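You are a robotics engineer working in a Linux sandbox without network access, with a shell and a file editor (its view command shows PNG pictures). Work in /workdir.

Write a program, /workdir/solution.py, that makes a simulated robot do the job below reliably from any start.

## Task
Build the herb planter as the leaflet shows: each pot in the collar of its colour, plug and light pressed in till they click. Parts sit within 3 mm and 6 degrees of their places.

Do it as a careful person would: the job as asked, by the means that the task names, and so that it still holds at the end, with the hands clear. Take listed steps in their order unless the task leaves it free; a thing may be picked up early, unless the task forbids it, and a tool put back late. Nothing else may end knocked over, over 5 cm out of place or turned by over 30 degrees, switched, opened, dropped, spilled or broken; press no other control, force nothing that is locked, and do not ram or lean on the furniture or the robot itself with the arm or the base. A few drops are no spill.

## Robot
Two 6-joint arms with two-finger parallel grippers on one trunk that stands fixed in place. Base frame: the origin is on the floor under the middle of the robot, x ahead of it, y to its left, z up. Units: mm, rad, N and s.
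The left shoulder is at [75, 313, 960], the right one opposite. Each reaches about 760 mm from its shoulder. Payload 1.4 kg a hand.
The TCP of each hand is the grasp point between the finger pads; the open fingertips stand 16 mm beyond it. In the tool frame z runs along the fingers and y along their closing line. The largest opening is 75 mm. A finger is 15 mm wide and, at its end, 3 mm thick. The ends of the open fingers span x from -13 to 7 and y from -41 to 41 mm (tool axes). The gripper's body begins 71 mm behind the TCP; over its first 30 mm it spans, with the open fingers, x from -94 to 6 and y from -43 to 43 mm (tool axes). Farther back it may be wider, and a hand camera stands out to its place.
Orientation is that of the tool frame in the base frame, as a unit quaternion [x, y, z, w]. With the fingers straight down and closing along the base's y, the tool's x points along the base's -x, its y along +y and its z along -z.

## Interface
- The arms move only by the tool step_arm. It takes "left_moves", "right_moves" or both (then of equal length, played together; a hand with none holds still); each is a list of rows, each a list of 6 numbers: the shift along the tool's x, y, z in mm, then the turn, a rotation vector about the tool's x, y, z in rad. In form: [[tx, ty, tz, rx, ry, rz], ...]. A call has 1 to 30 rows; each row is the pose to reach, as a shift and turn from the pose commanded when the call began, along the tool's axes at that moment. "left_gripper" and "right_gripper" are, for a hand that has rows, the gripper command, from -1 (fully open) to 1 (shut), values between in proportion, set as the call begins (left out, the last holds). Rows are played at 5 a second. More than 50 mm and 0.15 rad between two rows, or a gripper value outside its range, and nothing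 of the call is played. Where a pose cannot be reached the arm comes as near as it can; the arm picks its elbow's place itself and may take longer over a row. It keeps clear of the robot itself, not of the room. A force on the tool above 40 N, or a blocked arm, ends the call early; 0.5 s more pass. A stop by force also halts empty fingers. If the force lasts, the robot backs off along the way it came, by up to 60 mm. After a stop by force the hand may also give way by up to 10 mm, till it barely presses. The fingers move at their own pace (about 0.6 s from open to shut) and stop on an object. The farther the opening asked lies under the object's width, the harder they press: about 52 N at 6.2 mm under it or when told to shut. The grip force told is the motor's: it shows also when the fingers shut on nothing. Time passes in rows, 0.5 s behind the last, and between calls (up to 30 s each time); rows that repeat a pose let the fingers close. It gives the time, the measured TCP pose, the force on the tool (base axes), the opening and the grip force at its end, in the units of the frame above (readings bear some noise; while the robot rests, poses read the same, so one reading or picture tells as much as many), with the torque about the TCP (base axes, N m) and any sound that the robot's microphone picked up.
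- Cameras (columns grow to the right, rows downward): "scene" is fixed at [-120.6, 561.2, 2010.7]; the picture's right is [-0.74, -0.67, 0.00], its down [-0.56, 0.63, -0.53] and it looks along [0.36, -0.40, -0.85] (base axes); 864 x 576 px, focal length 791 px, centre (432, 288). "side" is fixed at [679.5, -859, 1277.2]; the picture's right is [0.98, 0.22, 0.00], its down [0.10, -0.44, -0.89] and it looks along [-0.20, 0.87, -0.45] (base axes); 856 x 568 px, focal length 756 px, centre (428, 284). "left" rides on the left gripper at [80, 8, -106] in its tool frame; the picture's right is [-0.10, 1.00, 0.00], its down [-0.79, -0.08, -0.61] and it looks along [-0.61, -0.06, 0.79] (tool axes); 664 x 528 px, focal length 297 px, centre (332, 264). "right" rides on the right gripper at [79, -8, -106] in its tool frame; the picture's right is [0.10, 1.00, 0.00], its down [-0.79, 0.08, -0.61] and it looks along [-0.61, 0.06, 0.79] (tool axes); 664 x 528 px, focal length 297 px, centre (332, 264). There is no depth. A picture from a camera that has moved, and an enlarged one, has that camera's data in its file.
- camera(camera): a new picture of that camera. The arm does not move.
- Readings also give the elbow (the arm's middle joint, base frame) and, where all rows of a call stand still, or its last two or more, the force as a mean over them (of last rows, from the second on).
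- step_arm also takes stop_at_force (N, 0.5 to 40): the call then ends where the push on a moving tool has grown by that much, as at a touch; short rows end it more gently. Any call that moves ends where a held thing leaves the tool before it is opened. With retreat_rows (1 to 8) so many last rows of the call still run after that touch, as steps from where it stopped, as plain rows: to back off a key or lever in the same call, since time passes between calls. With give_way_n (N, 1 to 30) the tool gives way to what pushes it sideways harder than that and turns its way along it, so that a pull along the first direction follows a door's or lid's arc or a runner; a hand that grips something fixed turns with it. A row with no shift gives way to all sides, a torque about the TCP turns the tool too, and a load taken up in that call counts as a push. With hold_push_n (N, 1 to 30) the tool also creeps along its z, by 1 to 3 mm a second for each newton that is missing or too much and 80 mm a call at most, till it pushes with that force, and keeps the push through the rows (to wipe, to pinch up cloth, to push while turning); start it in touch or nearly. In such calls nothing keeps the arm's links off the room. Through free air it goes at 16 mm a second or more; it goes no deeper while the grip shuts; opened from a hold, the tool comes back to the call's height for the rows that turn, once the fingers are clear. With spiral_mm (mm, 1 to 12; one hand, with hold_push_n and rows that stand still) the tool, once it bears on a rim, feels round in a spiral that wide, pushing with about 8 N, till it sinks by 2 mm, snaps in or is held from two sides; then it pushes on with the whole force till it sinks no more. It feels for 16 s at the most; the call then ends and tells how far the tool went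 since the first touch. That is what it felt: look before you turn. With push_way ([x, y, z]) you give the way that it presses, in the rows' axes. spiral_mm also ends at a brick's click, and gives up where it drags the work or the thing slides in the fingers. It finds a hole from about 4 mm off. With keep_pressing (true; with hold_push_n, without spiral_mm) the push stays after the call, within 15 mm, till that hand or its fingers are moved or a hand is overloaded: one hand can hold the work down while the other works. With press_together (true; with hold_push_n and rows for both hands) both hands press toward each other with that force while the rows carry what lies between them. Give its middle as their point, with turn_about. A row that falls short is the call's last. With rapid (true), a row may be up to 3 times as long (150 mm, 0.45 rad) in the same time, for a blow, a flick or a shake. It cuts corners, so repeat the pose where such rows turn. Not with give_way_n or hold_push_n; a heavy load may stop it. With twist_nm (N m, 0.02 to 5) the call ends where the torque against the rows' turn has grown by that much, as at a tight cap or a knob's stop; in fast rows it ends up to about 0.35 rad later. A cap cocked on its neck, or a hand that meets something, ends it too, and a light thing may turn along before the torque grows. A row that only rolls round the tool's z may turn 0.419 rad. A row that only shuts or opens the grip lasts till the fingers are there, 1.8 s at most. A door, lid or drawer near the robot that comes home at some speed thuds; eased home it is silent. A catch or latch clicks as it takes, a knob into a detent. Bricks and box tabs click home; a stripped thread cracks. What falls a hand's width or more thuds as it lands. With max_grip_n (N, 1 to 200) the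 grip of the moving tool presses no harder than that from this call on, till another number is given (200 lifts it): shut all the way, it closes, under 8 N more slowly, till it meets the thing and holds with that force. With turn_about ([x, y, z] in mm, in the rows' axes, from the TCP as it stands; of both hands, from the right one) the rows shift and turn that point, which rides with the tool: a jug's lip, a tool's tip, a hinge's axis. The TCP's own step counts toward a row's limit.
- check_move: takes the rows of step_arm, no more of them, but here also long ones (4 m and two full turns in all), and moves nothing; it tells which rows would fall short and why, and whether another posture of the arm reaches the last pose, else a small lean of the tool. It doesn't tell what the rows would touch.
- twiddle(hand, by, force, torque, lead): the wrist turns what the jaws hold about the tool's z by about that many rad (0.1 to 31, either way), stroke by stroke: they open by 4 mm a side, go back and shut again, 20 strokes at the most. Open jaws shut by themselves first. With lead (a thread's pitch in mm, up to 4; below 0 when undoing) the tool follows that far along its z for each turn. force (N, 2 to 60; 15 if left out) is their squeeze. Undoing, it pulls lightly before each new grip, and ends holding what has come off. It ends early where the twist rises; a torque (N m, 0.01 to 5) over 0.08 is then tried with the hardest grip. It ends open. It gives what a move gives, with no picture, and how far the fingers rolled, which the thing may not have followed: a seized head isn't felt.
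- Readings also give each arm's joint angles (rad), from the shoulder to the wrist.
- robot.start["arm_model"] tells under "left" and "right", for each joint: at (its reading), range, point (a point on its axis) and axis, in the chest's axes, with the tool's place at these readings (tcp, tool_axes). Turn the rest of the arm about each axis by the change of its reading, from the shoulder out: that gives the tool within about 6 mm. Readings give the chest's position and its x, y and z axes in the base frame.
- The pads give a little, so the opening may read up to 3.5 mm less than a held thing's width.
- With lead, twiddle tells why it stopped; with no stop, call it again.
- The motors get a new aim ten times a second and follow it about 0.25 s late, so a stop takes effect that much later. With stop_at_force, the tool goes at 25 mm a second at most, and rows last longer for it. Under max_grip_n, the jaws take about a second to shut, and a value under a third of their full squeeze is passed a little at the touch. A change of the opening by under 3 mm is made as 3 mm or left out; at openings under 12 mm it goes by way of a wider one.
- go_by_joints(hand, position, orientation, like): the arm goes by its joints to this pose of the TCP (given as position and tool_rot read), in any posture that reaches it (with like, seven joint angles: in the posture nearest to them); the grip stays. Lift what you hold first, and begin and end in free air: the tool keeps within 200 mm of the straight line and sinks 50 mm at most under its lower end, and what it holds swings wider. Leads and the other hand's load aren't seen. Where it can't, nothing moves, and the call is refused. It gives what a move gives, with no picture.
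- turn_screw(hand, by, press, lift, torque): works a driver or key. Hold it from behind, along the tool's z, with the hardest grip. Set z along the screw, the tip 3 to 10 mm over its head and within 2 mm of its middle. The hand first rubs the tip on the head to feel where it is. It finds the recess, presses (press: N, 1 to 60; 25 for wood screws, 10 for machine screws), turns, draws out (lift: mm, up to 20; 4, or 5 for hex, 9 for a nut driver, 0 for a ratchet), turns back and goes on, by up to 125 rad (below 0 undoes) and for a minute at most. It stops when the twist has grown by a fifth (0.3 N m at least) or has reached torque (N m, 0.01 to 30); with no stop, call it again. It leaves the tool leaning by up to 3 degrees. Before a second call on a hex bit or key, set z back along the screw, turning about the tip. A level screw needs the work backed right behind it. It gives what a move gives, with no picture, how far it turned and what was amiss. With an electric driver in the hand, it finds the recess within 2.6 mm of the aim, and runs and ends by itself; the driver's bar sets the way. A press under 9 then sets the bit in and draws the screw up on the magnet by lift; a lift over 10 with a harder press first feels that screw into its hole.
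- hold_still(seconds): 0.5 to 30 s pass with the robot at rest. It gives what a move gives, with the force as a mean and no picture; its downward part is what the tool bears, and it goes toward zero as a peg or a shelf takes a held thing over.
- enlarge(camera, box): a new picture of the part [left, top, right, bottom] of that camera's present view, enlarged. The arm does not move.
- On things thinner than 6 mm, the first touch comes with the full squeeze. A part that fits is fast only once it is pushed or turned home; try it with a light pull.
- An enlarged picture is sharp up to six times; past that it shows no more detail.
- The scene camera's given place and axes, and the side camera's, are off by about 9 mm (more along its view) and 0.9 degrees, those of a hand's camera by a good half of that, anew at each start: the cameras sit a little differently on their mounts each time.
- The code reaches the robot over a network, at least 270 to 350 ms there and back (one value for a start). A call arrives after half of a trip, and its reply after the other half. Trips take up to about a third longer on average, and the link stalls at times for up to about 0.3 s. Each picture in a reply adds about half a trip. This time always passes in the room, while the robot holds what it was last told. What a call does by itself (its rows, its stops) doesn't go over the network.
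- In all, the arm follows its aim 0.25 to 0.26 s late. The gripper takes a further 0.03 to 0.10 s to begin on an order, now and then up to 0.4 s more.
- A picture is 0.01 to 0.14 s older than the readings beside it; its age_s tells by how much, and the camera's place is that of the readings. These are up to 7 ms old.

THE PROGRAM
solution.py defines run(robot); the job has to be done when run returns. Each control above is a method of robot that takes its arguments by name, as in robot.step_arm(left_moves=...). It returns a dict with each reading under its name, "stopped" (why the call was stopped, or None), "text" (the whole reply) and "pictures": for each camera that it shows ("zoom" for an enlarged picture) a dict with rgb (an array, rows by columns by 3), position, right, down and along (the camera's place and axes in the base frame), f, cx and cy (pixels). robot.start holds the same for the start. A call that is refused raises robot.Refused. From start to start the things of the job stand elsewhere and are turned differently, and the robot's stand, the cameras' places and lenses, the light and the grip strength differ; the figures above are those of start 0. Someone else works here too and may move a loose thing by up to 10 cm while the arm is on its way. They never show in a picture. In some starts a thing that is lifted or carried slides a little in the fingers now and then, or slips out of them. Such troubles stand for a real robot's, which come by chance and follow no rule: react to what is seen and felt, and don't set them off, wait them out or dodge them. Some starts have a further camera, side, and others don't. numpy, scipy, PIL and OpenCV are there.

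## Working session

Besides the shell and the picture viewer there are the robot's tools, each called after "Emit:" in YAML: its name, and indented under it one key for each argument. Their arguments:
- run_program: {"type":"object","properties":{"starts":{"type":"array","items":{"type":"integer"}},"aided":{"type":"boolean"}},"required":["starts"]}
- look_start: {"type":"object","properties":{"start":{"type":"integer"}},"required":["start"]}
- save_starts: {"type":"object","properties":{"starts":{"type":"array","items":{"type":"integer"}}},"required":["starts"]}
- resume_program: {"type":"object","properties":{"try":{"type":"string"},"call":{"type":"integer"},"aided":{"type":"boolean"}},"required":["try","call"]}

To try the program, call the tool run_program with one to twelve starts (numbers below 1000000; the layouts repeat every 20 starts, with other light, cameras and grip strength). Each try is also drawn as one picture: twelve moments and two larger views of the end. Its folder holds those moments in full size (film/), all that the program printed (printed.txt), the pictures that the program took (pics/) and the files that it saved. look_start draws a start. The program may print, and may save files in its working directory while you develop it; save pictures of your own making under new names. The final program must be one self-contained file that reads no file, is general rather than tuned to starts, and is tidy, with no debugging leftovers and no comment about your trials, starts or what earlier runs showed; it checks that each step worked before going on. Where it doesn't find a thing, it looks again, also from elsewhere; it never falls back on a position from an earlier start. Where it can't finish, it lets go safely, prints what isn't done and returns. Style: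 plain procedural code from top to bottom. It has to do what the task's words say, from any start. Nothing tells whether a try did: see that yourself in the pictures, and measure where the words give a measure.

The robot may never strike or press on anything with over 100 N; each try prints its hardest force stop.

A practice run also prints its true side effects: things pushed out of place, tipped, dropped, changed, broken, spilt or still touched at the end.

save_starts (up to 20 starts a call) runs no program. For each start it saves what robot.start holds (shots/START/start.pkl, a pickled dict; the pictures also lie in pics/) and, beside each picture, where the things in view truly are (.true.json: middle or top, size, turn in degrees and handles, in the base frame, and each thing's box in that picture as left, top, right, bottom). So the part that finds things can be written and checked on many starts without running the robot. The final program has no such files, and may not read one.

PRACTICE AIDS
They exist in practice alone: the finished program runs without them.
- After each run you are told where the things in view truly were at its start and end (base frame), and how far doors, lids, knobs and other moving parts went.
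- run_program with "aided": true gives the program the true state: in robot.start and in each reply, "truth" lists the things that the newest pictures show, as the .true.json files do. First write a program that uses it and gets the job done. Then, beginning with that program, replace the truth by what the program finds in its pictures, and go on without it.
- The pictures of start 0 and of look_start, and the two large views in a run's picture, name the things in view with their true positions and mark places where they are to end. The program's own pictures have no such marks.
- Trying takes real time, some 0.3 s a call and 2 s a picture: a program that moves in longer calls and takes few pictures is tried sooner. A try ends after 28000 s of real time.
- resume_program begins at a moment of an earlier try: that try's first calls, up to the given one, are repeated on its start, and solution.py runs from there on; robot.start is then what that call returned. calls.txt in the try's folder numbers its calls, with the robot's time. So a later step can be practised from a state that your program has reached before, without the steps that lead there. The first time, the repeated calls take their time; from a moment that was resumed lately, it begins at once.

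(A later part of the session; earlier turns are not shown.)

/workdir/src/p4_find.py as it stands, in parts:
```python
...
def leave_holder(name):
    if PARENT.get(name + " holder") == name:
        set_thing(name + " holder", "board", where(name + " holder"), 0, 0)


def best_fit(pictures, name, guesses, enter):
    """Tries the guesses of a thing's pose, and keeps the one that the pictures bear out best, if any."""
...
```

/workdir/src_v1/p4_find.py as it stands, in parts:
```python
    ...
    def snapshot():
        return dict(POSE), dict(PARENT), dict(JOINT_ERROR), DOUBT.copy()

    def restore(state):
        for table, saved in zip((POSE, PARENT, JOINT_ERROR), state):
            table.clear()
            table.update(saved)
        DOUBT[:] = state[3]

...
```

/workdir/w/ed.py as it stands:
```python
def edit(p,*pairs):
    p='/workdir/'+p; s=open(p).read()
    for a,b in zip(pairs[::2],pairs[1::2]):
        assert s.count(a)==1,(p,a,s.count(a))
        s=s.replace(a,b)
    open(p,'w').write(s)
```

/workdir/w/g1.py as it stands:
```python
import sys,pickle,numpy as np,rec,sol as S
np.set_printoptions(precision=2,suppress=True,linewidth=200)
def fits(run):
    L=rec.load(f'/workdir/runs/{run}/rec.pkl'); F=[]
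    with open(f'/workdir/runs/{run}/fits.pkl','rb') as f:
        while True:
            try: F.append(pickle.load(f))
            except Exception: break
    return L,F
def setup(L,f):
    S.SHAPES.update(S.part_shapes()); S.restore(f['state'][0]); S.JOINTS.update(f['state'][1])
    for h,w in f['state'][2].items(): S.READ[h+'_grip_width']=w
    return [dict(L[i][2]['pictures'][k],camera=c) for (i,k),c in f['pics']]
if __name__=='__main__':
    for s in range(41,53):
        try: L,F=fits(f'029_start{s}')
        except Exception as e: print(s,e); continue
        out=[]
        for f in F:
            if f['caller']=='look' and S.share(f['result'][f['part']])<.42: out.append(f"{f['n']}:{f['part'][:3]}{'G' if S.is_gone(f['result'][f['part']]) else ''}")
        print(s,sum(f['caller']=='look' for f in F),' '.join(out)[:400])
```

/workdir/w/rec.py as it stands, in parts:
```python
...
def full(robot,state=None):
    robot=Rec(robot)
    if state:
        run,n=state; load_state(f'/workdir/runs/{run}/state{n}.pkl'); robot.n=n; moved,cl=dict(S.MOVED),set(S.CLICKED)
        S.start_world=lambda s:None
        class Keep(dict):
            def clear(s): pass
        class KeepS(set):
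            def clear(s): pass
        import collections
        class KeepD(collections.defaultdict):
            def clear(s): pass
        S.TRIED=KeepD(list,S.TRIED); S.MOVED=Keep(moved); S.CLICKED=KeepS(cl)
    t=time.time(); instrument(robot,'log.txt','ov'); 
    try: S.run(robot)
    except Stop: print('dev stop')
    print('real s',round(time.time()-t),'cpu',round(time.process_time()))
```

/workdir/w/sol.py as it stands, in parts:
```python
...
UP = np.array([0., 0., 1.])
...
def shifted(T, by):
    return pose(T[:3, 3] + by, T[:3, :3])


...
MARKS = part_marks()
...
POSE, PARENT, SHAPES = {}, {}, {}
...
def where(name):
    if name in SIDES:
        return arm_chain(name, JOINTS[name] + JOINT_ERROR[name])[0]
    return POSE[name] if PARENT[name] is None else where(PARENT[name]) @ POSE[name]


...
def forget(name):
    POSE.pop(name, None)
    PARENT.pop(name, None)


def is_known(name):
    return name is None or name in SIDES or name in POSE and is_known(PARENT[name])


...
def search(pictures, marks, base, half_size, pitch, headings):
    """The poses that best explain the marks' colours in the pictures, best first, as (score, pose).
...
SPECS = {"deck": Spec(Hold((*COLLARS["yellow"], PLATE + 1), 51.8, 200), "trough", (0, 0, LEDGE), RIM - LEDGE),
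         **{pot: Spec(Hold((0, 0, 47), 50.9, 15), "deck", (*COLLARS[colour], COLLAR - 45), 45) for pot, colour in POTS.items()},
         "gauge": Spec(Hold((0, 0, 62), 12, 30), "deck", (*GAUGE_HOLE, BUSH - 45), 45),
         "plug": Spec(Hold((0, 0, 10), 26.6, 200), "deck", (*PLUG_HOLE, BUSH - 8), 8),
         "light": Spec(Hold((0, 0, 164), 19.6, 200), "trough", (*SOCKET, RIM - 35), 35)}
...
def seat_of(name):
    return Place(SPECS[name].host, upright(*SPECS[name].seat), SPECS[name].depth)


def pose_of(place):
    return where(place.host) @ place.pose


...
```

Emit:
run_program:
  starts: [53,54,55,56,57,58,59,60,61,62,65,68]

```text
start 53: the program crashed; ended at 13 s after 5 calls; force stops 0; side effects: none; picture: runs/032_start53/film.png
truly, at the start (base frame, mm): pot deck middle [550.0, 175.0, 780.0], turned 0.0 degrees; basil net pot middle [430.0, -400.0, 791.0], turned -90.0 degrees; thyme net pot middle [425.0, 280.0, 791.0], turned -90.0 degrees; chive net pot middle [430.0, -315.0, 791.0], turned -90.0 degrees; parsley net pot middle [510.0, 280.0, 791.0], turned -90.0 degrees; water gauge middle [585.0, 280.0, 806.0], turned -90.0 degrees; filler plug middle [505.0, -320.0, 772.0], turned -90.0 degrees; planter light middle [597.0, -360.0, 851.0], turned -90.0 degrees; planter board middle [550.0, -70.0, 778.0], turned -90.0 degrees; herb trough middle [590.0, -70.0, 796.0], turned -90.0 degrees
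truly, at the end (base frame, mm): pot deck middle [550.0, 175.0, 780.0], turned 0.0 degrees; basil net pot middle [430.0, -400.0, 791.0], turned -90.0 degrees; thyme net pot middle [425.0, 280.0, 791.0], turned -90.0 degrees; chive net pot middle [430.0, -315.0, 791.0], turned -90.0 degrees; parsley net pot middle [510.0, 280.0, 791.0], turned -90.0 degrees; water gauge middle [585.0, 280.0, 806.0], turned -90.0 degrees; filler plug middle [505.0, -320.0, 772.0], turned -90.0 degrees; planter light middle [597.0, -360.0, 851.0], turned -90.0 degrees
Traceback (most recent call last):
  File "solution.py", line 3, in run
    def run(robot): rec.full(robot)
                    ~~~~~~~~^^^^^^^
  File "/workdir/w/rec.py", line 119, in full
    try: S.run(robot)
         ~~~~~^^^^^^^
  File "/workdir/w/sol.py", line 1374, in run
    survey(robot)
    ~~~~~~^^^^^^^
  File "/workdir/w/sol.py", line 997, in survey
    find(pictures, name)
    ~~~~^^^^^^^^^^^^^^^^
  File "/workdir/w/rec.py", line 51, in g
    r=f(*a,**k)
  File "/workdir/w/sol.py", line 965, in find
    return best_fit(pictures, name, [shifted(where(holder), height * UP)] * (holder in POSE) + guesses, stand)
                                             ~~~~~^^^^^^^^
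  File "/workdir/w/sol.py", line 338, in where
    return POSE[name] if PARENT[name] is None else where(PARENT[name]) @ POSE[name]
                         ~~~~~~^^^^^^
KeyError: 'trough holder'

start 54: the program crashed; ended at 12 s after 5 calls; force stops 0; side effects: none; picture: runs/032_start54/film.png
truly, at the start (base frame, mm): pot deck middle [550.0, 175.0, 780.0], turned 0.0 degrees; basil net pot middle [430.0, -400.0, 791.0], turned -90.0 degrees; thyme net pot middle [425.0, 280.0, 791.0], turned -90.0 degrees; chive net pot middle [430.0, -315.0, 791.0], turned -90.0 degrees; parsley net pot middle [510.0, 280.0, 791.0], turned -90.0 degrees; water gauge middle [585.0, 280.0, 806.0], turned -90.0 degrees; filler plug middle [505.0, -320.0, 772.0], turned -90.0 degrees; planter light middle [597.0, -360.0, 851.0], turned -90.0 degrees
truly, at the end (base frame, mm): pot deck middle [550.0, 175.0, 780.0], turned 0.0 degrees; basil net pot middle [430.0, -400.0, 791.0], turned -90.0 degrees; thyme net pot middle [425.0, 280.0, 791.0], turned -90.0 degrees; chive net pot middle [430.0, -315.0, 791.0], turned -90.0 degrees; parsley net pot middle [510.0, 280.0, 791.0], turned -90.0 degrees; water gauge middle [585.0, 280.0, 806.0], turned -90.0 degrees; filler plug middle [505.0, -320.0, 772.0], turned -90.0 degrees; planter light middle [597.0, -360.0, 851.0], turned -90.0 degrees
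Traceback (most recent call last):
  File "solution.py", line 3, in run
    def run(robot): rec.full(robot)
                    ~~~~~~~~^^^^^^^
  File "/workdir/w/rec.py", line 119, in full
    try: S.run(robot)
         ~~~~~^^^^^^^
  File "/workdir/w/sol.py", line 1374, in run
    survey(robot)
    ~~~~~~^^^^^^^
  File "/workdir/w/sol.py", line 997, in survey
    find(pictures, name)
    ~~~~^^^^^^^^^^^^^^^^
  File "/workdir/w/rec.py", line 51, in g
    r=f(*a,**k)
  File "/workdir/w/sol.py", line 965, in find
    return best_fit(pictures, name, [shifted(where(holder), height * UP)] * (holder in POSE) + guesses, stand)
                                             ~~~~~^^^^^^^^
  File "/workdir/w/sol.py", line 338, in where
    return POSE[name] if PARENT[name] is None else where(PARENT[name]) @ POSE[name]
                         ~~~~~~^^^^^^
KeyError: 'trough holder'

start 55: the program crashed; ended at 11 s after 5 calls; force stops 0; side effects: none; picture: runs/032_start55/film.png
truly, at the start (base frame, mm): pot deck middle [550.0, 175.0, 780.0], turned 0.0 degrees; basil net pot middle [430.0, -400.0, 791.0], turned -90.0 degrees; thyme net pot middle [425.0, 280.0, 791.0], turned -90.0 degrees; chive net pot middle [430.0, -315.0, 791.0], turned -90.0 degrees; parsley net pot middle [510.0, 280.0, 791.0], turned -90.0 degrees; water gauge middle [585.0, 280.0, 806.0], turned -90.0 degrees; filler plug middle [505.0, -320.0, 772.0], turned -90.0 degrees; planter light middle [597.0, -360.0, 851.0], turned -90.0 degrees
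truly, at the end (base frame, mm): pot deck middle [550.0, 175.0, 780.0], turned 0.0 degrees; basil net pot middle [430.0, -400.0, 791.0], turned -90.0 degrees; thyme net pot middle [425.0, 280.0, 791.0], turned -90.0 degrees; chive net pot middle [430.0, -315.0, 791.0], turned -90.0 degrees; parsley net pot middle [510.0, 280.0, 791.0], turned -90.0 degrees; water gauge middle [585.0, 280.0, 806.0], turned -90.0 degrees; filler plug middle [505.0, -320.0, 772.0], turned -90.0 degrees; planter light middle [597.0, -360.0, 851.0], turned -90.0 degrees
Traceback (most recent call last):
  File "solution.py", line 3, in run
    def run(robot): rec.full(robot)
                    ~~~~~~~~^^^^^^^
  File "/workdir/w/rec.py", line 119, in full
    try: S.run(robot)
         ~~~~~^^^^^^^
  File "/workdir/w/sol.py", line 1374, in run
    survey(robot)
    ~~~~~~^^^^^^^
  File "/workdir/w/sol.py", line 997, in survey
    find(pictures, name)
    ~~~~^^^^^^^^^^^^^^^^
  File "/workdir/w/rec.py", line 51, in g
    r=f(*a,**k)
  File "/workdir/w/sol.py", line 965, in find
    return best_fit(pictures, name, [shifted(where(holder), height * UP)] * (holder in POSE) + guesses, stand)
                                             ~~~~~^^^^^^^^
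  File "/workdir/w/sol.py", line 338, in where
    return POSE[name] if PARENT[name] is None else where(PARENT[name]) @ POSE[name]
                         ~~~~~~^^^^^^
KeyError: 'trough holder'

start 56: the program crashed; ended at 11 s after 5 calls; force stops 0; side effects: none; picture: runs/032_start56/film.png
truly, at the start (base frame, mm): pot deck middle [550.0, 175.0, 780.0], turned 0.0 degrees; basil net pot middle [430.0, -400.0, 791.0], turned -90.0 degrees; thyme net pot middle [425.0, 280.0, 791.0], turned -90.0 degrees; chive net pot middle [430.0, -315.0, 791.0], turned -90.0 degrees; parsley net pot middle [510.0, 280.0, 791.0], turned -90.0 degrees; water gauge middle [585.0, 280.0, 806.0], turned -90.0 degrees; filler plug middle [505.0, -320.0, 772.0], turned -90.0 degrees; planter light middle [597.0, -360.0, 851.0], turned -90.0 degrees
truly, at the end (base frame, mm): pot deck middle [550.0, 175.0, 780.0], turned 0.0 degrees; basil net pot middle [430.0, -400.0, 791.0], turned -90.0 degrees; thyme net pot middle [425.0, 280.0, 791.0], turned -90.0 degrees; chive net pot middle [430.0, -315.0, 791.0], turned -90.0 degrees; parsley net pot middle [510.0, 280.0, 791.0], turned -90.0 degrees; water gauge middle [585.0, 280.0, 806.0], turned -90.0 degrees; filler plug middle [505.0, -320.0, 772.0], turned -90.0 degrees; planter light middle [597.0, -360.0, 851.0], turned -90.0 degrees
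Traceback (most recent call last):
  File "solution.py", line 3, in run
    def run(robot): rec.full(robot)
                    ~~~~~~~~^^^^^^^
  File "/workdir/w/rec.py", line 119, in full
    try: S.run(robot)
         ~~~~~^^^^^^^
  File "/workdir/w/sol.py", line 1374, in run
    survey(robot)
    ~~~~~~^^^^^^^
  File "/workdir/w/sol.py", line 997, in survey
    find(pictures, name)
    ~~~~^^^^^^^^^^^^^^^^
  File "/workdir/w/rec.py", line 51, in g
    r=f(*a,**k)
  File "/workdir/w/sol.py", line 965, in find
    return best_fit(pictures, name, [shifted(where(holder), height * UP)] * (holder in POSE) + guesses, stand)
                                             ~~~~~^^^^^^^^
  File "/workdir/w/sol.py", line 338, in where
    return POSE[name] if PARENT[name] is None else where(PARENT[name]) @ POSE[name]
                         ~~~~~~^^^^^^
KeyError: 'trough holder'

start 57: the program crashed; ended at 11 s after 5 calls; force stops 0; side effects: none; picture: runs/032_start57/film.png
truly, at the start (base frame, mm): pot deck middle [550.0, 175.0, 780.0], turned 0.0 degrees; basil net pot middle [430.0, -400.0, 791.0], turned -90.0 degrees; thyme net pot middle [425.0, 280.0, 791.0], turned -90.0 degrees; chive net pot middle [430.0, -315.0, 791.0], turned -90.0 degrees; parsley net pot middle [510.0, 280.0, 791.0], turned -90.0 degrees; water gauge middle [585.0, 280.0, 806.0], turned -90.0 degrees; filler plug middle [505.0, -320.0, 772.0], turned -90.0 degrees; planter light middle [597.0, -360.0, 851.0], turned -90.0 degrees
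truly, at the end (base frame, mm): pot deck middle [550.0, 175.0, 780.0], turned 0.0 degrees; basil net pot middle [430.0, -400.0, 791.0], turned -90.0 degrees; thyme net pot middle [425.0, 280.0, 791.0], turned -90.0 degrees; chive net pot middle [430.0, -315.0, 791.0], turned -90.0 degrees; parsley net pot middle [510.0, 280.0, 791.0], turned -90.0 degrees; water gauge middle [585.0, 280.0, 806.0], turned -90.0 degrees; filler plug middle [505.0, -320.0, 772.0], turned -90.0 degrees; planter light middle [597.0, -360.0, 851.0], turned -90.0 degrees
Traceback (most recent call last):
  File "solution.py", line 3, in run
    def run(robot): rec.full(robot)
                    ~~~~~~~~^^^^^^^
  File "/workdir/w/rec.py", line 119, in full
    try: S.run(robot)
         ~~~~~^^^^^^^
  File "/workdir/w/sol.py", line 1374, in run
    survey(robot)
    ~~~~~~^^^^^^^
  File "/workdir/w/sol.py", line 997, in survey
    find(pictures, name)
    ~~~~^^^^^^^^^^^^^^^^
  File "/workdir/w/rec.py", line 51, in g
    r=f(*a,**k)
  File "/workdir/w/sol.py", line 965, in find
    return best_fit(pictures, name, [shifted(where(holder), height * UP)] * (holder in POSE) + guesses, stand)
                                             ~~~~~^^^^^^^^
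  File "/workdir/w/sol.py", line 338, in where
    return POSE[name] if PARENT[name] is None else where(PARENT[name]) @ POSE[name]
                         ~~~~~~^^^^^^
KeyError: 'trough holder'

start 58: the program crashed; ended at 11 s after 5 calls; force stops 0; side effects: none; picture: runs/032_start58/film.png
truly, at the start (base frame, mm): pot deck middle [550.0, 175.0, 780.0], turned 0.0 degrees; basil net pot middle [430.0, -400.0, 791.0], turned -90.0 degrees; thyme net pot middle [425.0, 280.0, 791.0], turned -90.0 degrees; chive net pot middle [430.0, -315.0, 791.0], turned -90.0 degrees; parsley net pot middle [510.0, 280.0, 791.0], turned -90.0 degrees; water gauge middle [585.0, 280.0, 806.0], turned -90.0 degrees; filler plug middle [505.0, -320.0, 772.0], turned -90.0 degrees; planter light middle [597.0, -360.0, 851.0], turned -90.0 degrees
truly, at the end (base frame, mm): pot deck middle [550.0, 175.0, 780.0], turned 0.0 degrees; basil net pot middle [430.0, -400.0, 791.0], turned -90.0 degrees; thyme net pot middle [425.0, 280.0, 791.0], turned -90.0 degrees; chive net pot middle [430.0, -315.0, 791.0], turned -90.0 degrees; parsley net pot middle [510.0, 280.0, 791.0], turned -90.0 degrees; water gauge middle [585.0, 280.0, 806.0], turned -90.0 degrees; filler plug middle [505.0, -320.0, 772.0], turned -90.0 degrees; planter light middle [597.0, -360.0, 851.0], turned -90.0 degrees
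Traceback (most recent call last):
  File "solution.py", line 3, in run
    def run(robot): rec.full(robot)
                    ~~~~~~~~^^^^^^^
  File "/workdir/w/rec.py", line 119, in full
    try: S.run(robot)
         ~~~~~^^^^^^^
  File "/workdir/w/sol.py", line 1374, in run
    survey(robot)
    ~~~~~~^^^^^^^
  File "/workdir/w/sol.py", line 997, in survey
    find(pictures, name)
    ~~~~^^^^^^^^^^^^^^^^
  File "/workdir/w/rec.py", line 51, in g
    r=f(*a,**k)
  File "/workdir/w/sol.py", line 965, in find
    return best_fit(pictures, name, [shifted(where(holder), height * UP)] * (holder in POSE) + guesses, stand)
                                             ~~~~~^^^^^^^^
  File "/workdir/w/sol.py", line 338, in where
    return POSE[name] if PARENT[name] is None else where(PARENT[name]) @ POSE[name]
                         ~~~~~~^^^^^^
KeyError: 'trough holder'

start 59: the program crashed; ended at 11 s after 5 calls; force stops 0; side effects: none; picture: runs/032_start59/film.png
truly, at the start (base frame, mm): pot deck middle [550.0, 175.0, 780.0], turned 0.0 degrees; basil net pot middle [430.0, -400.0, 791.0], turned -90.0 degrees; thyme net pot middle [425.0, 280.0, 791.0], turned -90.0 degrees; chive net pot middle [430.0, -315.0, 791.0], turned -90.0 degrees; parsley net pot middle [510.0, 280.0, 791.0], turned -90.0 degrees; water gauge middle [585.0, 280.0, 806.0], turned -90.0 degrees; filler plug middle [505.0, -320.0, 772.0], turned -90.0 degrees; planter light middle [597.0, -360.0, 851.0], turned -90.0 degrees
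truly, at the end (base frame, mm): pot deck middle [550.0, 175.0, 780.0], turned 0.0 degrees; basil net pot middle [430.0, -400.0, 791.0], turned -90.0 degrees; thyme net pot middle [425.0, 280.0, 791.0], turned -90.0 degrees; chive net pot middle [430.0, -315.0, 791.0], turned -90.0 degrees; parsley net pot middle [510.0, 280.0, 791.0], turned -90.0 degrees; water gauge middle [585.0, 280.0, 806.0], turned -90.0 degrees; filler plug middle [505.0, -320.0, 772.0], turned -90.0 degrees; planter light middle [597.0, -360.0, 851.0], turned -90.0 degrees
Traceback (most recent call last):
  File "solution.py", line 3, in run
    def run(robot): rec.full(robot)
                    ~~~~~~~~^^^^^^^
  File "/workdir/w/rec.py", line 119, in full
    try: S.run(robot)
         ~~~~~^^^^^^^
  File "/workdir/w/sol.py", line 1374, in run
    survey(robot)
    ~~~~~~^^^^^^^
  File "/workdir/w/sol.py", line 997, in survey
    find(pictures, name)
    ~~~~^^^^^^^^^^^^^^^^
  File "/workdir/w/rec.py", line 51, in g
    r=f(*a,**k)
  File "/workdir/w/sol.py", line 965, in find
    return best_fit(pictures, name, [shifted(where(holder), height * UP)] * (holder in POSE) + guesses, stand)
                                             ~~~~~^^^^^^^^
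  File "/workdir/w/sol.py", line 338, in where
    return POSE[name] if PARENT[name] is None else where(PARENT[name]) @ POSE[name]
                         ~~~~~~^^^^^^
KeyError: 'trough holder'

start 60: the program crashed; ended at 12 s after 5 calls; force stops 0; side effects: none; picture: runs/032_start60/film.png
truly, at the start (base frame, mm): pot deck middle [550.0, 175.0, 780.0], turned 0.0 degrees; basil net pot middle [430.0, -400.0, 791.0], turned -90.0 degrees; thyme net pot middle [425.0, 280.0, 791.0], turned -90.0 degrees; chive net pot middle [430.0, -315.0, 791.0], turned -90.0 degrees; parsley net pot middle [510.0, 280.0, 791.0], turned -90.0 degrees; water gauge middle [585.0, 280.0, 806.0], turned -90.0 degrees; filler plug middle [505.0, -320.0, 772.0], turned -90.0 degrees; planter light middle [597.0, -360.0, 851.0], turned -90.0 degrees
truly, at the end (base frame, mm): pot deck middle [550.0, 175.0, 780.0], turned 0.0 degrees; basil net pot middle [430.0, -400.0, 791.0], turned -90.0 degrees; thyme net pot middle [425.0, 280.0, 791.0], turned -90.0 degrees; chive net pot middle [430.0, -315.0, 791.0], turned -90.0 degrees; parsley net pot middle [510.0, 280.0, 791.0], turned -90.0 degrees; water gauge middle [585.0, 280.0, 806.0], turned -90.0 degrees; filler plug middle [505.0, -320.0, 772.0], turned -90.0 degrees; planter light middle [597.0, -360.0, 851.0], turned -90.0 degrees
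Traceback (most recent call last):
  File "solution.py", line 3, in run
    def run(robot): rec.full(robot)
                    ~~~~~~~~^^^^^^^
  File "/workdir/w/rec.py", line 119, in full
    try: S.run(robot)
         ~~~~~^^^^^^^
  File "/workdir/w/sol.py", line 1374, in run
    survey(robot)
    ~~~~~~^^^^^^^
  File "/workdir/w/sol.py", line 997, in survey
    find(pictures, name)
    ~~~~^^^^^^^^^^^^^^^^
  File "/workdir/w/rec.py", line 51, in g
    r=f(*a,**k)
  File "/workdir/w/sol.py", line 965, in find
    return best_fit(pictures, name, [shifted(where(holder), height * UP)] * (holder in POSE) + guesses, stand)
                                             ~~~~~^^^^^^^^
  File "/workdir/w/sol.py", line 338, in where
    return POSE[name] if PARENT[name] is None else where(PARENT[name]) @ POSE[name]
                         ~~~~~~^^^^^^
KeyError: 'trough holder'

start 61: the program crashed; ended at 11 s after 5 calls; force stops 0; side effects: none; picture: runs/032_start61/film.png
truly, at the start (base frame, mm): pot deck middle [550.0, 175.0, 780.0], turned 0.0 degrees; basil net pot middle [430.0, -400.0, 791.0], turned -90.0 degrees; thyme net pot middle [425.0, 280.0, 791.0], turned -90.0 degrees; chive net pot middle [430.0, -315.0, 791.0], turned -90.0 degrees; parsley net pot middle [510.0, 280.0, 791.0], turned -90.0 degrees; water gauge middle [585.0, 280.0, 806.0], turned -90.0 degrees; filler plug middle [505.0, -320.0, 772.0], turned -90.0 degrees; planter light middle [597.0, -360.0, 851.0], turned -90.0 degrees
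truly, at the end (base frame, mm): pot deck middle [550.0, 175.0, 780.0], turned 0.0 degrees; basil net pot middle [430.0, -400.0, 791.0], turned -90.0 degrees; thyme net pot middle [425.0, 280.0, 791.0], turned -90.0 degrees; chive net pot middle [430.0, -315.0, 791.0], turned -90.0 degrees; parsley net pot middle [510.0, 280.0, 791.0], turned -90.0 degrees; water gauge middle [585.0, 280.0, 806.0], turned -90.0 degrees; filler plug middle [505.0, -320.0, 772.0], turned -90.0 degrees; planter light middle [597.0, -360.0, 851.0], turned -90.0 degrees
Traceback (most recent call last):
  File "solution.py", line 3, in run
    def run(robot): rec.full(robot)
                    ~~~~~~~~^^^^^^^
  File "/workdir/w/rec.py", line 119, in full
    try: S.run(robot)
         ~~~~~^^^^^^^
  File "/workdir/w/sol.py", line 1374, in run
    survey(robot)
    ~~~~~~^^^^^^^
  File "/workdir/w/sol.py", line 997, in survey
    find(pictures, name)
    ~~~~^^^^^^^^^^^^^^^^
  File "/workdir/w/rec.py", line 51, in g
    r=f(*a,**k)
  File "/workdir/w/sol.py", line 965, in find
    return best_fit(pictures, name, [shifted(where(holder), height * UP)] * (holder in POSE) + guesses, stand)
                                             ~~~~~^^^^^^^^
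  File "/workdir/w/sol.py", line 338, in where
    return POSE[name] if PARENT[name] is None else where(PARENT[name]) @ POSE[name]
                         ~~~~~~^^^^^^
KeyError: 'trough holder'

start 62: the program crashed; ended at 11 s after 5 calls; force stops 0; side effects: none; picture: runs/032_start62/film.png
truly, at the start (base frame, mm): pot deck middle [550.0, 175.0, 780.0], turned 0.0 degrees; basil net pot middle [430.0, -400.0, 791.0], turned -90.0 degrees; thyme net pot middle [425.0, 280.0, 791.0], turned -90.0 degrees; chive net pot middle [430.0, -315.0, 791.0], turned -90.0 degrees; parsley net pot middle [510.0, 280.0, 791.0], turned -90.0 degrees; water gauge middle [585.0, 280.0, 806.0], turned -90.0 degrees; filler plug middle [505.0, -320.0, 772.0], turned -90.0 degrees; planter light middle [597.0, -360.0, 851.0], turned -90.0 degrees
truly, at the end (base frame, mm): pot deck middle [550.0, 175.0, 780.0], turned 0.0 degrees; basil net pot middle [430.0, -400.0, 791.0], turned -90.0 degrees; thyme net pot middle [425.0, 280.0, 791.0], turned -90.0 degrees; chive net pot middle [430.0, -315.0, 791.0], turned -90.0 degrees; parsley net pot middle [510.0, 280.0, 791.0], turned -90.0 degrees; water gauge middle [585.0, 280.0, 806.0], turned -90.0 degrees; filler plug middle [505.0, -320.0, 772.0], turned -90.0 degrees; planter light middle [597.0, -360.0, 851.0], turned -90.0 degrees
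Traceback (most recent call last):
  File "solution.py", line 3, in run
    def run(robot): rec.full(robot)
                    ~~~~~~~~^^^^^^^
  File "/workdir/w/rec.py", line 119, in full
    try: S.run(robot)
         ~~~~~^^^^^^^
  File "/workdir/w/sol.py", line 1374, in run
    survey(robot)
    ~~~~~~^^^^^^^
  File "/workdir/w/sol.py", line 997, in survey
    find(pictures, name)
    ~~~~^^^^^^^^^^^^^^^^
  File "/workdir/w/rec.py", line 51, in g
    r=f(*a,**k)
  File "/workdir/w/sol.py", line 965, in find
    return best_fit(pictures, name, [shifted(where(holder), height * UP)] * (holder in POSE) + guesses, stand)
                                             ~~~~~^^^^^^^^
  File "/workdir/w/sol.py", line 338, in where
    return POSE[name] if PARENT[name] is None else where(PARENT[name]) @ POSE[name]
                         ~~~~~~^^^^^^
KeyError: 'trough holder'

start 65: the program crashed; ended at 12 s after 5 calls; force stops 0; side effects: none; picture: runs/032_start65/film.png
truly, at the start (base frame, mm): pot deck middle [550.0, 175.0, 780.0], turned 0.0 degrees; basil net pot middle [430.0, -400.0, 791.0], turned -90.0 degrees; thyme net pot middle [425.0, 280.0, 791.0], turned -90.0 degrees; chive net pot middle [430.0, -315.0, 791.0], turned -90.0 degrees; parsley net pot middle [510.0, 280.0, 791.0], turned -90.0 degrees; water gauge middle [585.0, 280.0, 806.0], turned -90.0 degrees; filler plug middle [505.0, -320.0, 772.0], turned -90.0 degrees; planter light middle [597.0, -360.0, 851.0], turned -90.0 degrees; planter board middle [550.0, -70.0, 778.0], turned -90.0 degrees; herb trough middle [590.0, -70.0, 796.0], turned -90.0 degrees
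truly, at the end (base frame, mm): pot deck middle [550.0, 175.0, 780.0], turned 0.0 degrees; basil net pot middle [430.0, -400.0, 791.0], turned -90.0 degrees; thyme net pot middle [425.0, 280.0, 791.0], turned -90.0 degrees; chive net pot middle [430.0, -315.0, 791.0], turned -90.0 degrees; parsley net pot middle [510.0, 280.0, 791.0], turned -90.0 degrees; water gauge middle [585.0, 280.0, 806.0], turned -90.0 degrees; filler plug middle [505.0, -320.0, 772.0], turned -90.0 degrees; planter light middle [597.0, -360.0, 851.0], turned -90.0 degrees
Traceback (most recent call last):
  File "solution.py", line 3, in run
    def run(robot): rec.full(robot)
                    ~~~~~~~~^^^^^^^
  File "/workdir/w/rec.py", line 119, in full
    try: S.run(robot)
         ~~~~~^^^^^^^
  File "/workdir/w/sol.py", line 1374, in run
    survey(robot)
    ~~~~~~^^^^^^^
  File "/workdir/w/sol.py", line 997, in survey
    find(pictures, name)
    ~~~~^^^^^^^^^^^^^^^^
  File "/workdir/w/rec.py", line 51, in g
    r=f(*a,**k)
  File "/workdir/w/sol.py", line 965, in find
    return best_fit(pictures, name, [shifted(where(holder), height * UP)] * (holder in POSE) + guesses, stand)
                                             ~~~~~^^^^^^^^
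  File "/workdir/w/sol.py", line 338, in where
    return POSE[name] if PARENT[name] is None else where(PARENT[name]) @ POSE[name]
                         ~~~~~~^^^^^^
KeyError: 'trough holder'

start 68: the program crashed; ended at 12 s after 5 calls; force stops 0; side effects: none; picture: runs/032_start68/film.png
truly, at the start (base frame, mm): pot deck middle [550.0, 175.0, 780.0], turned 0.0 degrees; basil net pot middle [430.0, -400.0, 791.0], turned -90.0 degrees; thyme net pot middle [425.0, 280.0, 791.0], turned -90.0 degrees; chive net pot middle [430.0, -315.0, 791.0], turned -90.0 degrees; parsley net pot middle [510.0, 280.0, 791.0], turned -90.0 degrees; water gauge middle [585.0, 280.0, 806.0], turned -90.0 degrees; filler plug middle [505.0, -320.0, 772.0], turned -90.0 degrees; planter light middle [597.0, -360.0, 851.0], turned -90.0 degrees
truly, at the end (base frame, mm): pot deck middle [550.0, 175.0, 780.0], turned 0.0 degrees; basil net pot middle [430.0, -400.0, 791.0], turned -90.0 degrees; thyme net pot middle [425.0, 280.0, 791.0], turned -90.0 degrees; chive net pot middle [430.0, -315.0, 791.0], turned -90.0 degrees; parsley net pot middle [510.0, 280.0, 791.0], turned -90.0 degrees; water gauge middle [585.0, 280.0, 806.0], turned -90.0 degrees; filler plug middle [505.0, -320.0, 772.0], turned -90.0 degrees; planter light middle [597.0, -360.0, 851.0], turned -90.0 degrees
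Traceback (most recent call last):
  File "solution.py", line 3, in run
    def run(robot): rec.full(robot)
                    ~~~~~~~~^^^^^^^
  File "/workdir/w/rec.py", line 119, in full
    try: S.run(robot)
         ~~~~~^^^^^^^
  File "/workdir/w/sol.py", line 1374, in run
    survey(robot)
    ~~~~~~^^^^^^^
  File "/workdir/w/sol.py", line 997, in survey
    find(pictures, name)
    ~~~~^^^^^^^^^^^^^^^^
  File "/workdir/w/rec.py", line 51, in g
    r=f(*a,**k)
  File "/workdir/w/sol.py", line 965, in find
    return best_fit(pictures, name, [shifted(where(holder), height * UP)] * (holder in POSE) + guesses, stand)
                                             ~~~~~^^^^^^^^
  File "/workdir/w/sol.py", line 338, in where
    return POSE[name] if PARENT[name] is None else where(PARENT[name]) @ POSE[name]
                         ~~~~~~^^^^^^
KeyError: 'trough holder'
```

```bash
cd /workdir/w; rm -rf ../runs/032_start*; python - <<'E'
from ed import edit
edit('src/p4_find.py',
'''    return best_fit(pictures, name, [shifted(where(holder), height * UP)] * (holder in POSE) + guesses, stand)
''','''    if holder in POSE:
        guesses.insert(0, shifted(where(holder), height * UP))
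    return best_fit(pictures, name, guesses, stand)
''')
edit('w/rec.py',"    except Stop: print('dev stop')\n","    except Stop: print('dev stop')\n    except Exception:\n        import traceback; open('crash.txt','w').write(traceback.format_exc()); print('CRASH',traceback.format_exc().splitlines()[-1][:100])\n")
E
sh mk.sh; cat r6.py | head -20; cat > g7.py <<'E'
"""seat-search scores for seated and for not yet seated parts"""
import sys,numpy as np,sol as S
from g1 import *
for s in sys.argv[1].split(','):
    L,F=fits(f'029_start{s}'); T=[f for f in F if f['caller'] in('take_stock','<listcomp>')]
    ns=sorted({f['n'] for f in T})
    for n in ns[2:9:3]:
        G=[f for f in T if f['n']==n]; pics=[]
        for f in G: pics+=setup(L,f)
        b=S.snapshot(); out=[]
        for name in S.SPECS:
            if not S.is_known(name) or not S.is_known(S.SPECS[name].host): continue
            seated=S.PARENT[name]!='board'; S.leave_holder(name); S.forget(name)
            g=S.search(pics,S.MARKS[name],S.pose_of(S.seat_of(name)),(6,6),3,[0])[0]
            ok=S.best_fit(pics,name,[g[1]],S.sit)
            out.append(f"{name[:3]}{'S' if seated else '-'}{g[0]:.2f}{'ok' if ok else ''}"); S.restore(b)
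        print(s,n,' '.join(out),flush=True)
E
python g7.py 50,47 & python r6.py 028_start0 2>&1 | tail -5; wait
```

```text
import sys,time
from rec import *
from sol import *
TRUE={'trough':(0,30),'deck':(-245,0),'basil pot':(330,-120),'chive pot':(245,-120),'thyme pot':(-350,-125),'parsley pot':(-350,-40),'plug':(250,-45),'gauge':(-350,35),'light':(290,85.5)}
def rep(tag,sh=None):
    o=[]
    for n,t in TRUE.items():
        if not is_known(n): o.append(f'{n[:3]}:--'); continue
        e=np.linalg.norm((inverse(where('board'))@where(n))[:2,3]-t)
        o.append(f'{n[:3]}:{e:.0f}'+(f'/{share(sh[n])*100:.0f}' if sh and n in sh else ''))
    print(tag,' '.join(o),flush=True)
for run in sys.argv[1:]:
    t=time.time(); L=load(f'/workdir/runs/{run}/rec.pkl'); start_world(L[0][2]); it=iter(L[1:])
    def nxt(cam):
        for m,k,r in it:
            if m=='step_arm': take_readings(r); continue
            assert k['camera']==cam,(k,cam)
            return dict(r['pictures']['zoom' if m=='enlarge' else cam],camera=cam)
    assert find_board(nxt('scene'))
    P=[nxt('scene'),nxt('scene')]
50 143 decS0.79ok parS0.62ok chi-0.42 thy-0.42 bas-0.42 gau-0.48 plu-0.23 lig-0.32
start0 s tro:1 dec:3 bas:3 chi:3 thy:5 par:3 plu:3 gau:5 lig:2
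   0 5 tro:2/81 dec:3/52 bas:2/78 chi:3/77 thy:4/64 par:3/58 plu:2/85 gau:4/67 lig:1/73
50 281 decS0.66ok parS0.63ok chiS0.65ok thyS0.68ok bas-0.41 gau-0.48 plu-0.23 lig-0.28
50 461 decS0.63ok parS0.61ok chiS0.65ok thyS0.69ok basS0.69ok gauS0.76ok pluS0.95ok lig-0.44
47 134 decS0.76ok parS0.61ok chi-0.43 thy-0.43 bas-0.45 gau-0.46 plu-0.23 lig-0.35
47 310 decS0.61ok parS0.61ok chiS0.64ok thyS0.68ok basS0.65ok gau-0.48 plu-0.22 lig-0.39
47 498 decS0.60ok parS0.61ok chiS0.65ok thyS0.67ok basS0.65ok gauS0.75ok pluS0.94ok lig-0.42
```

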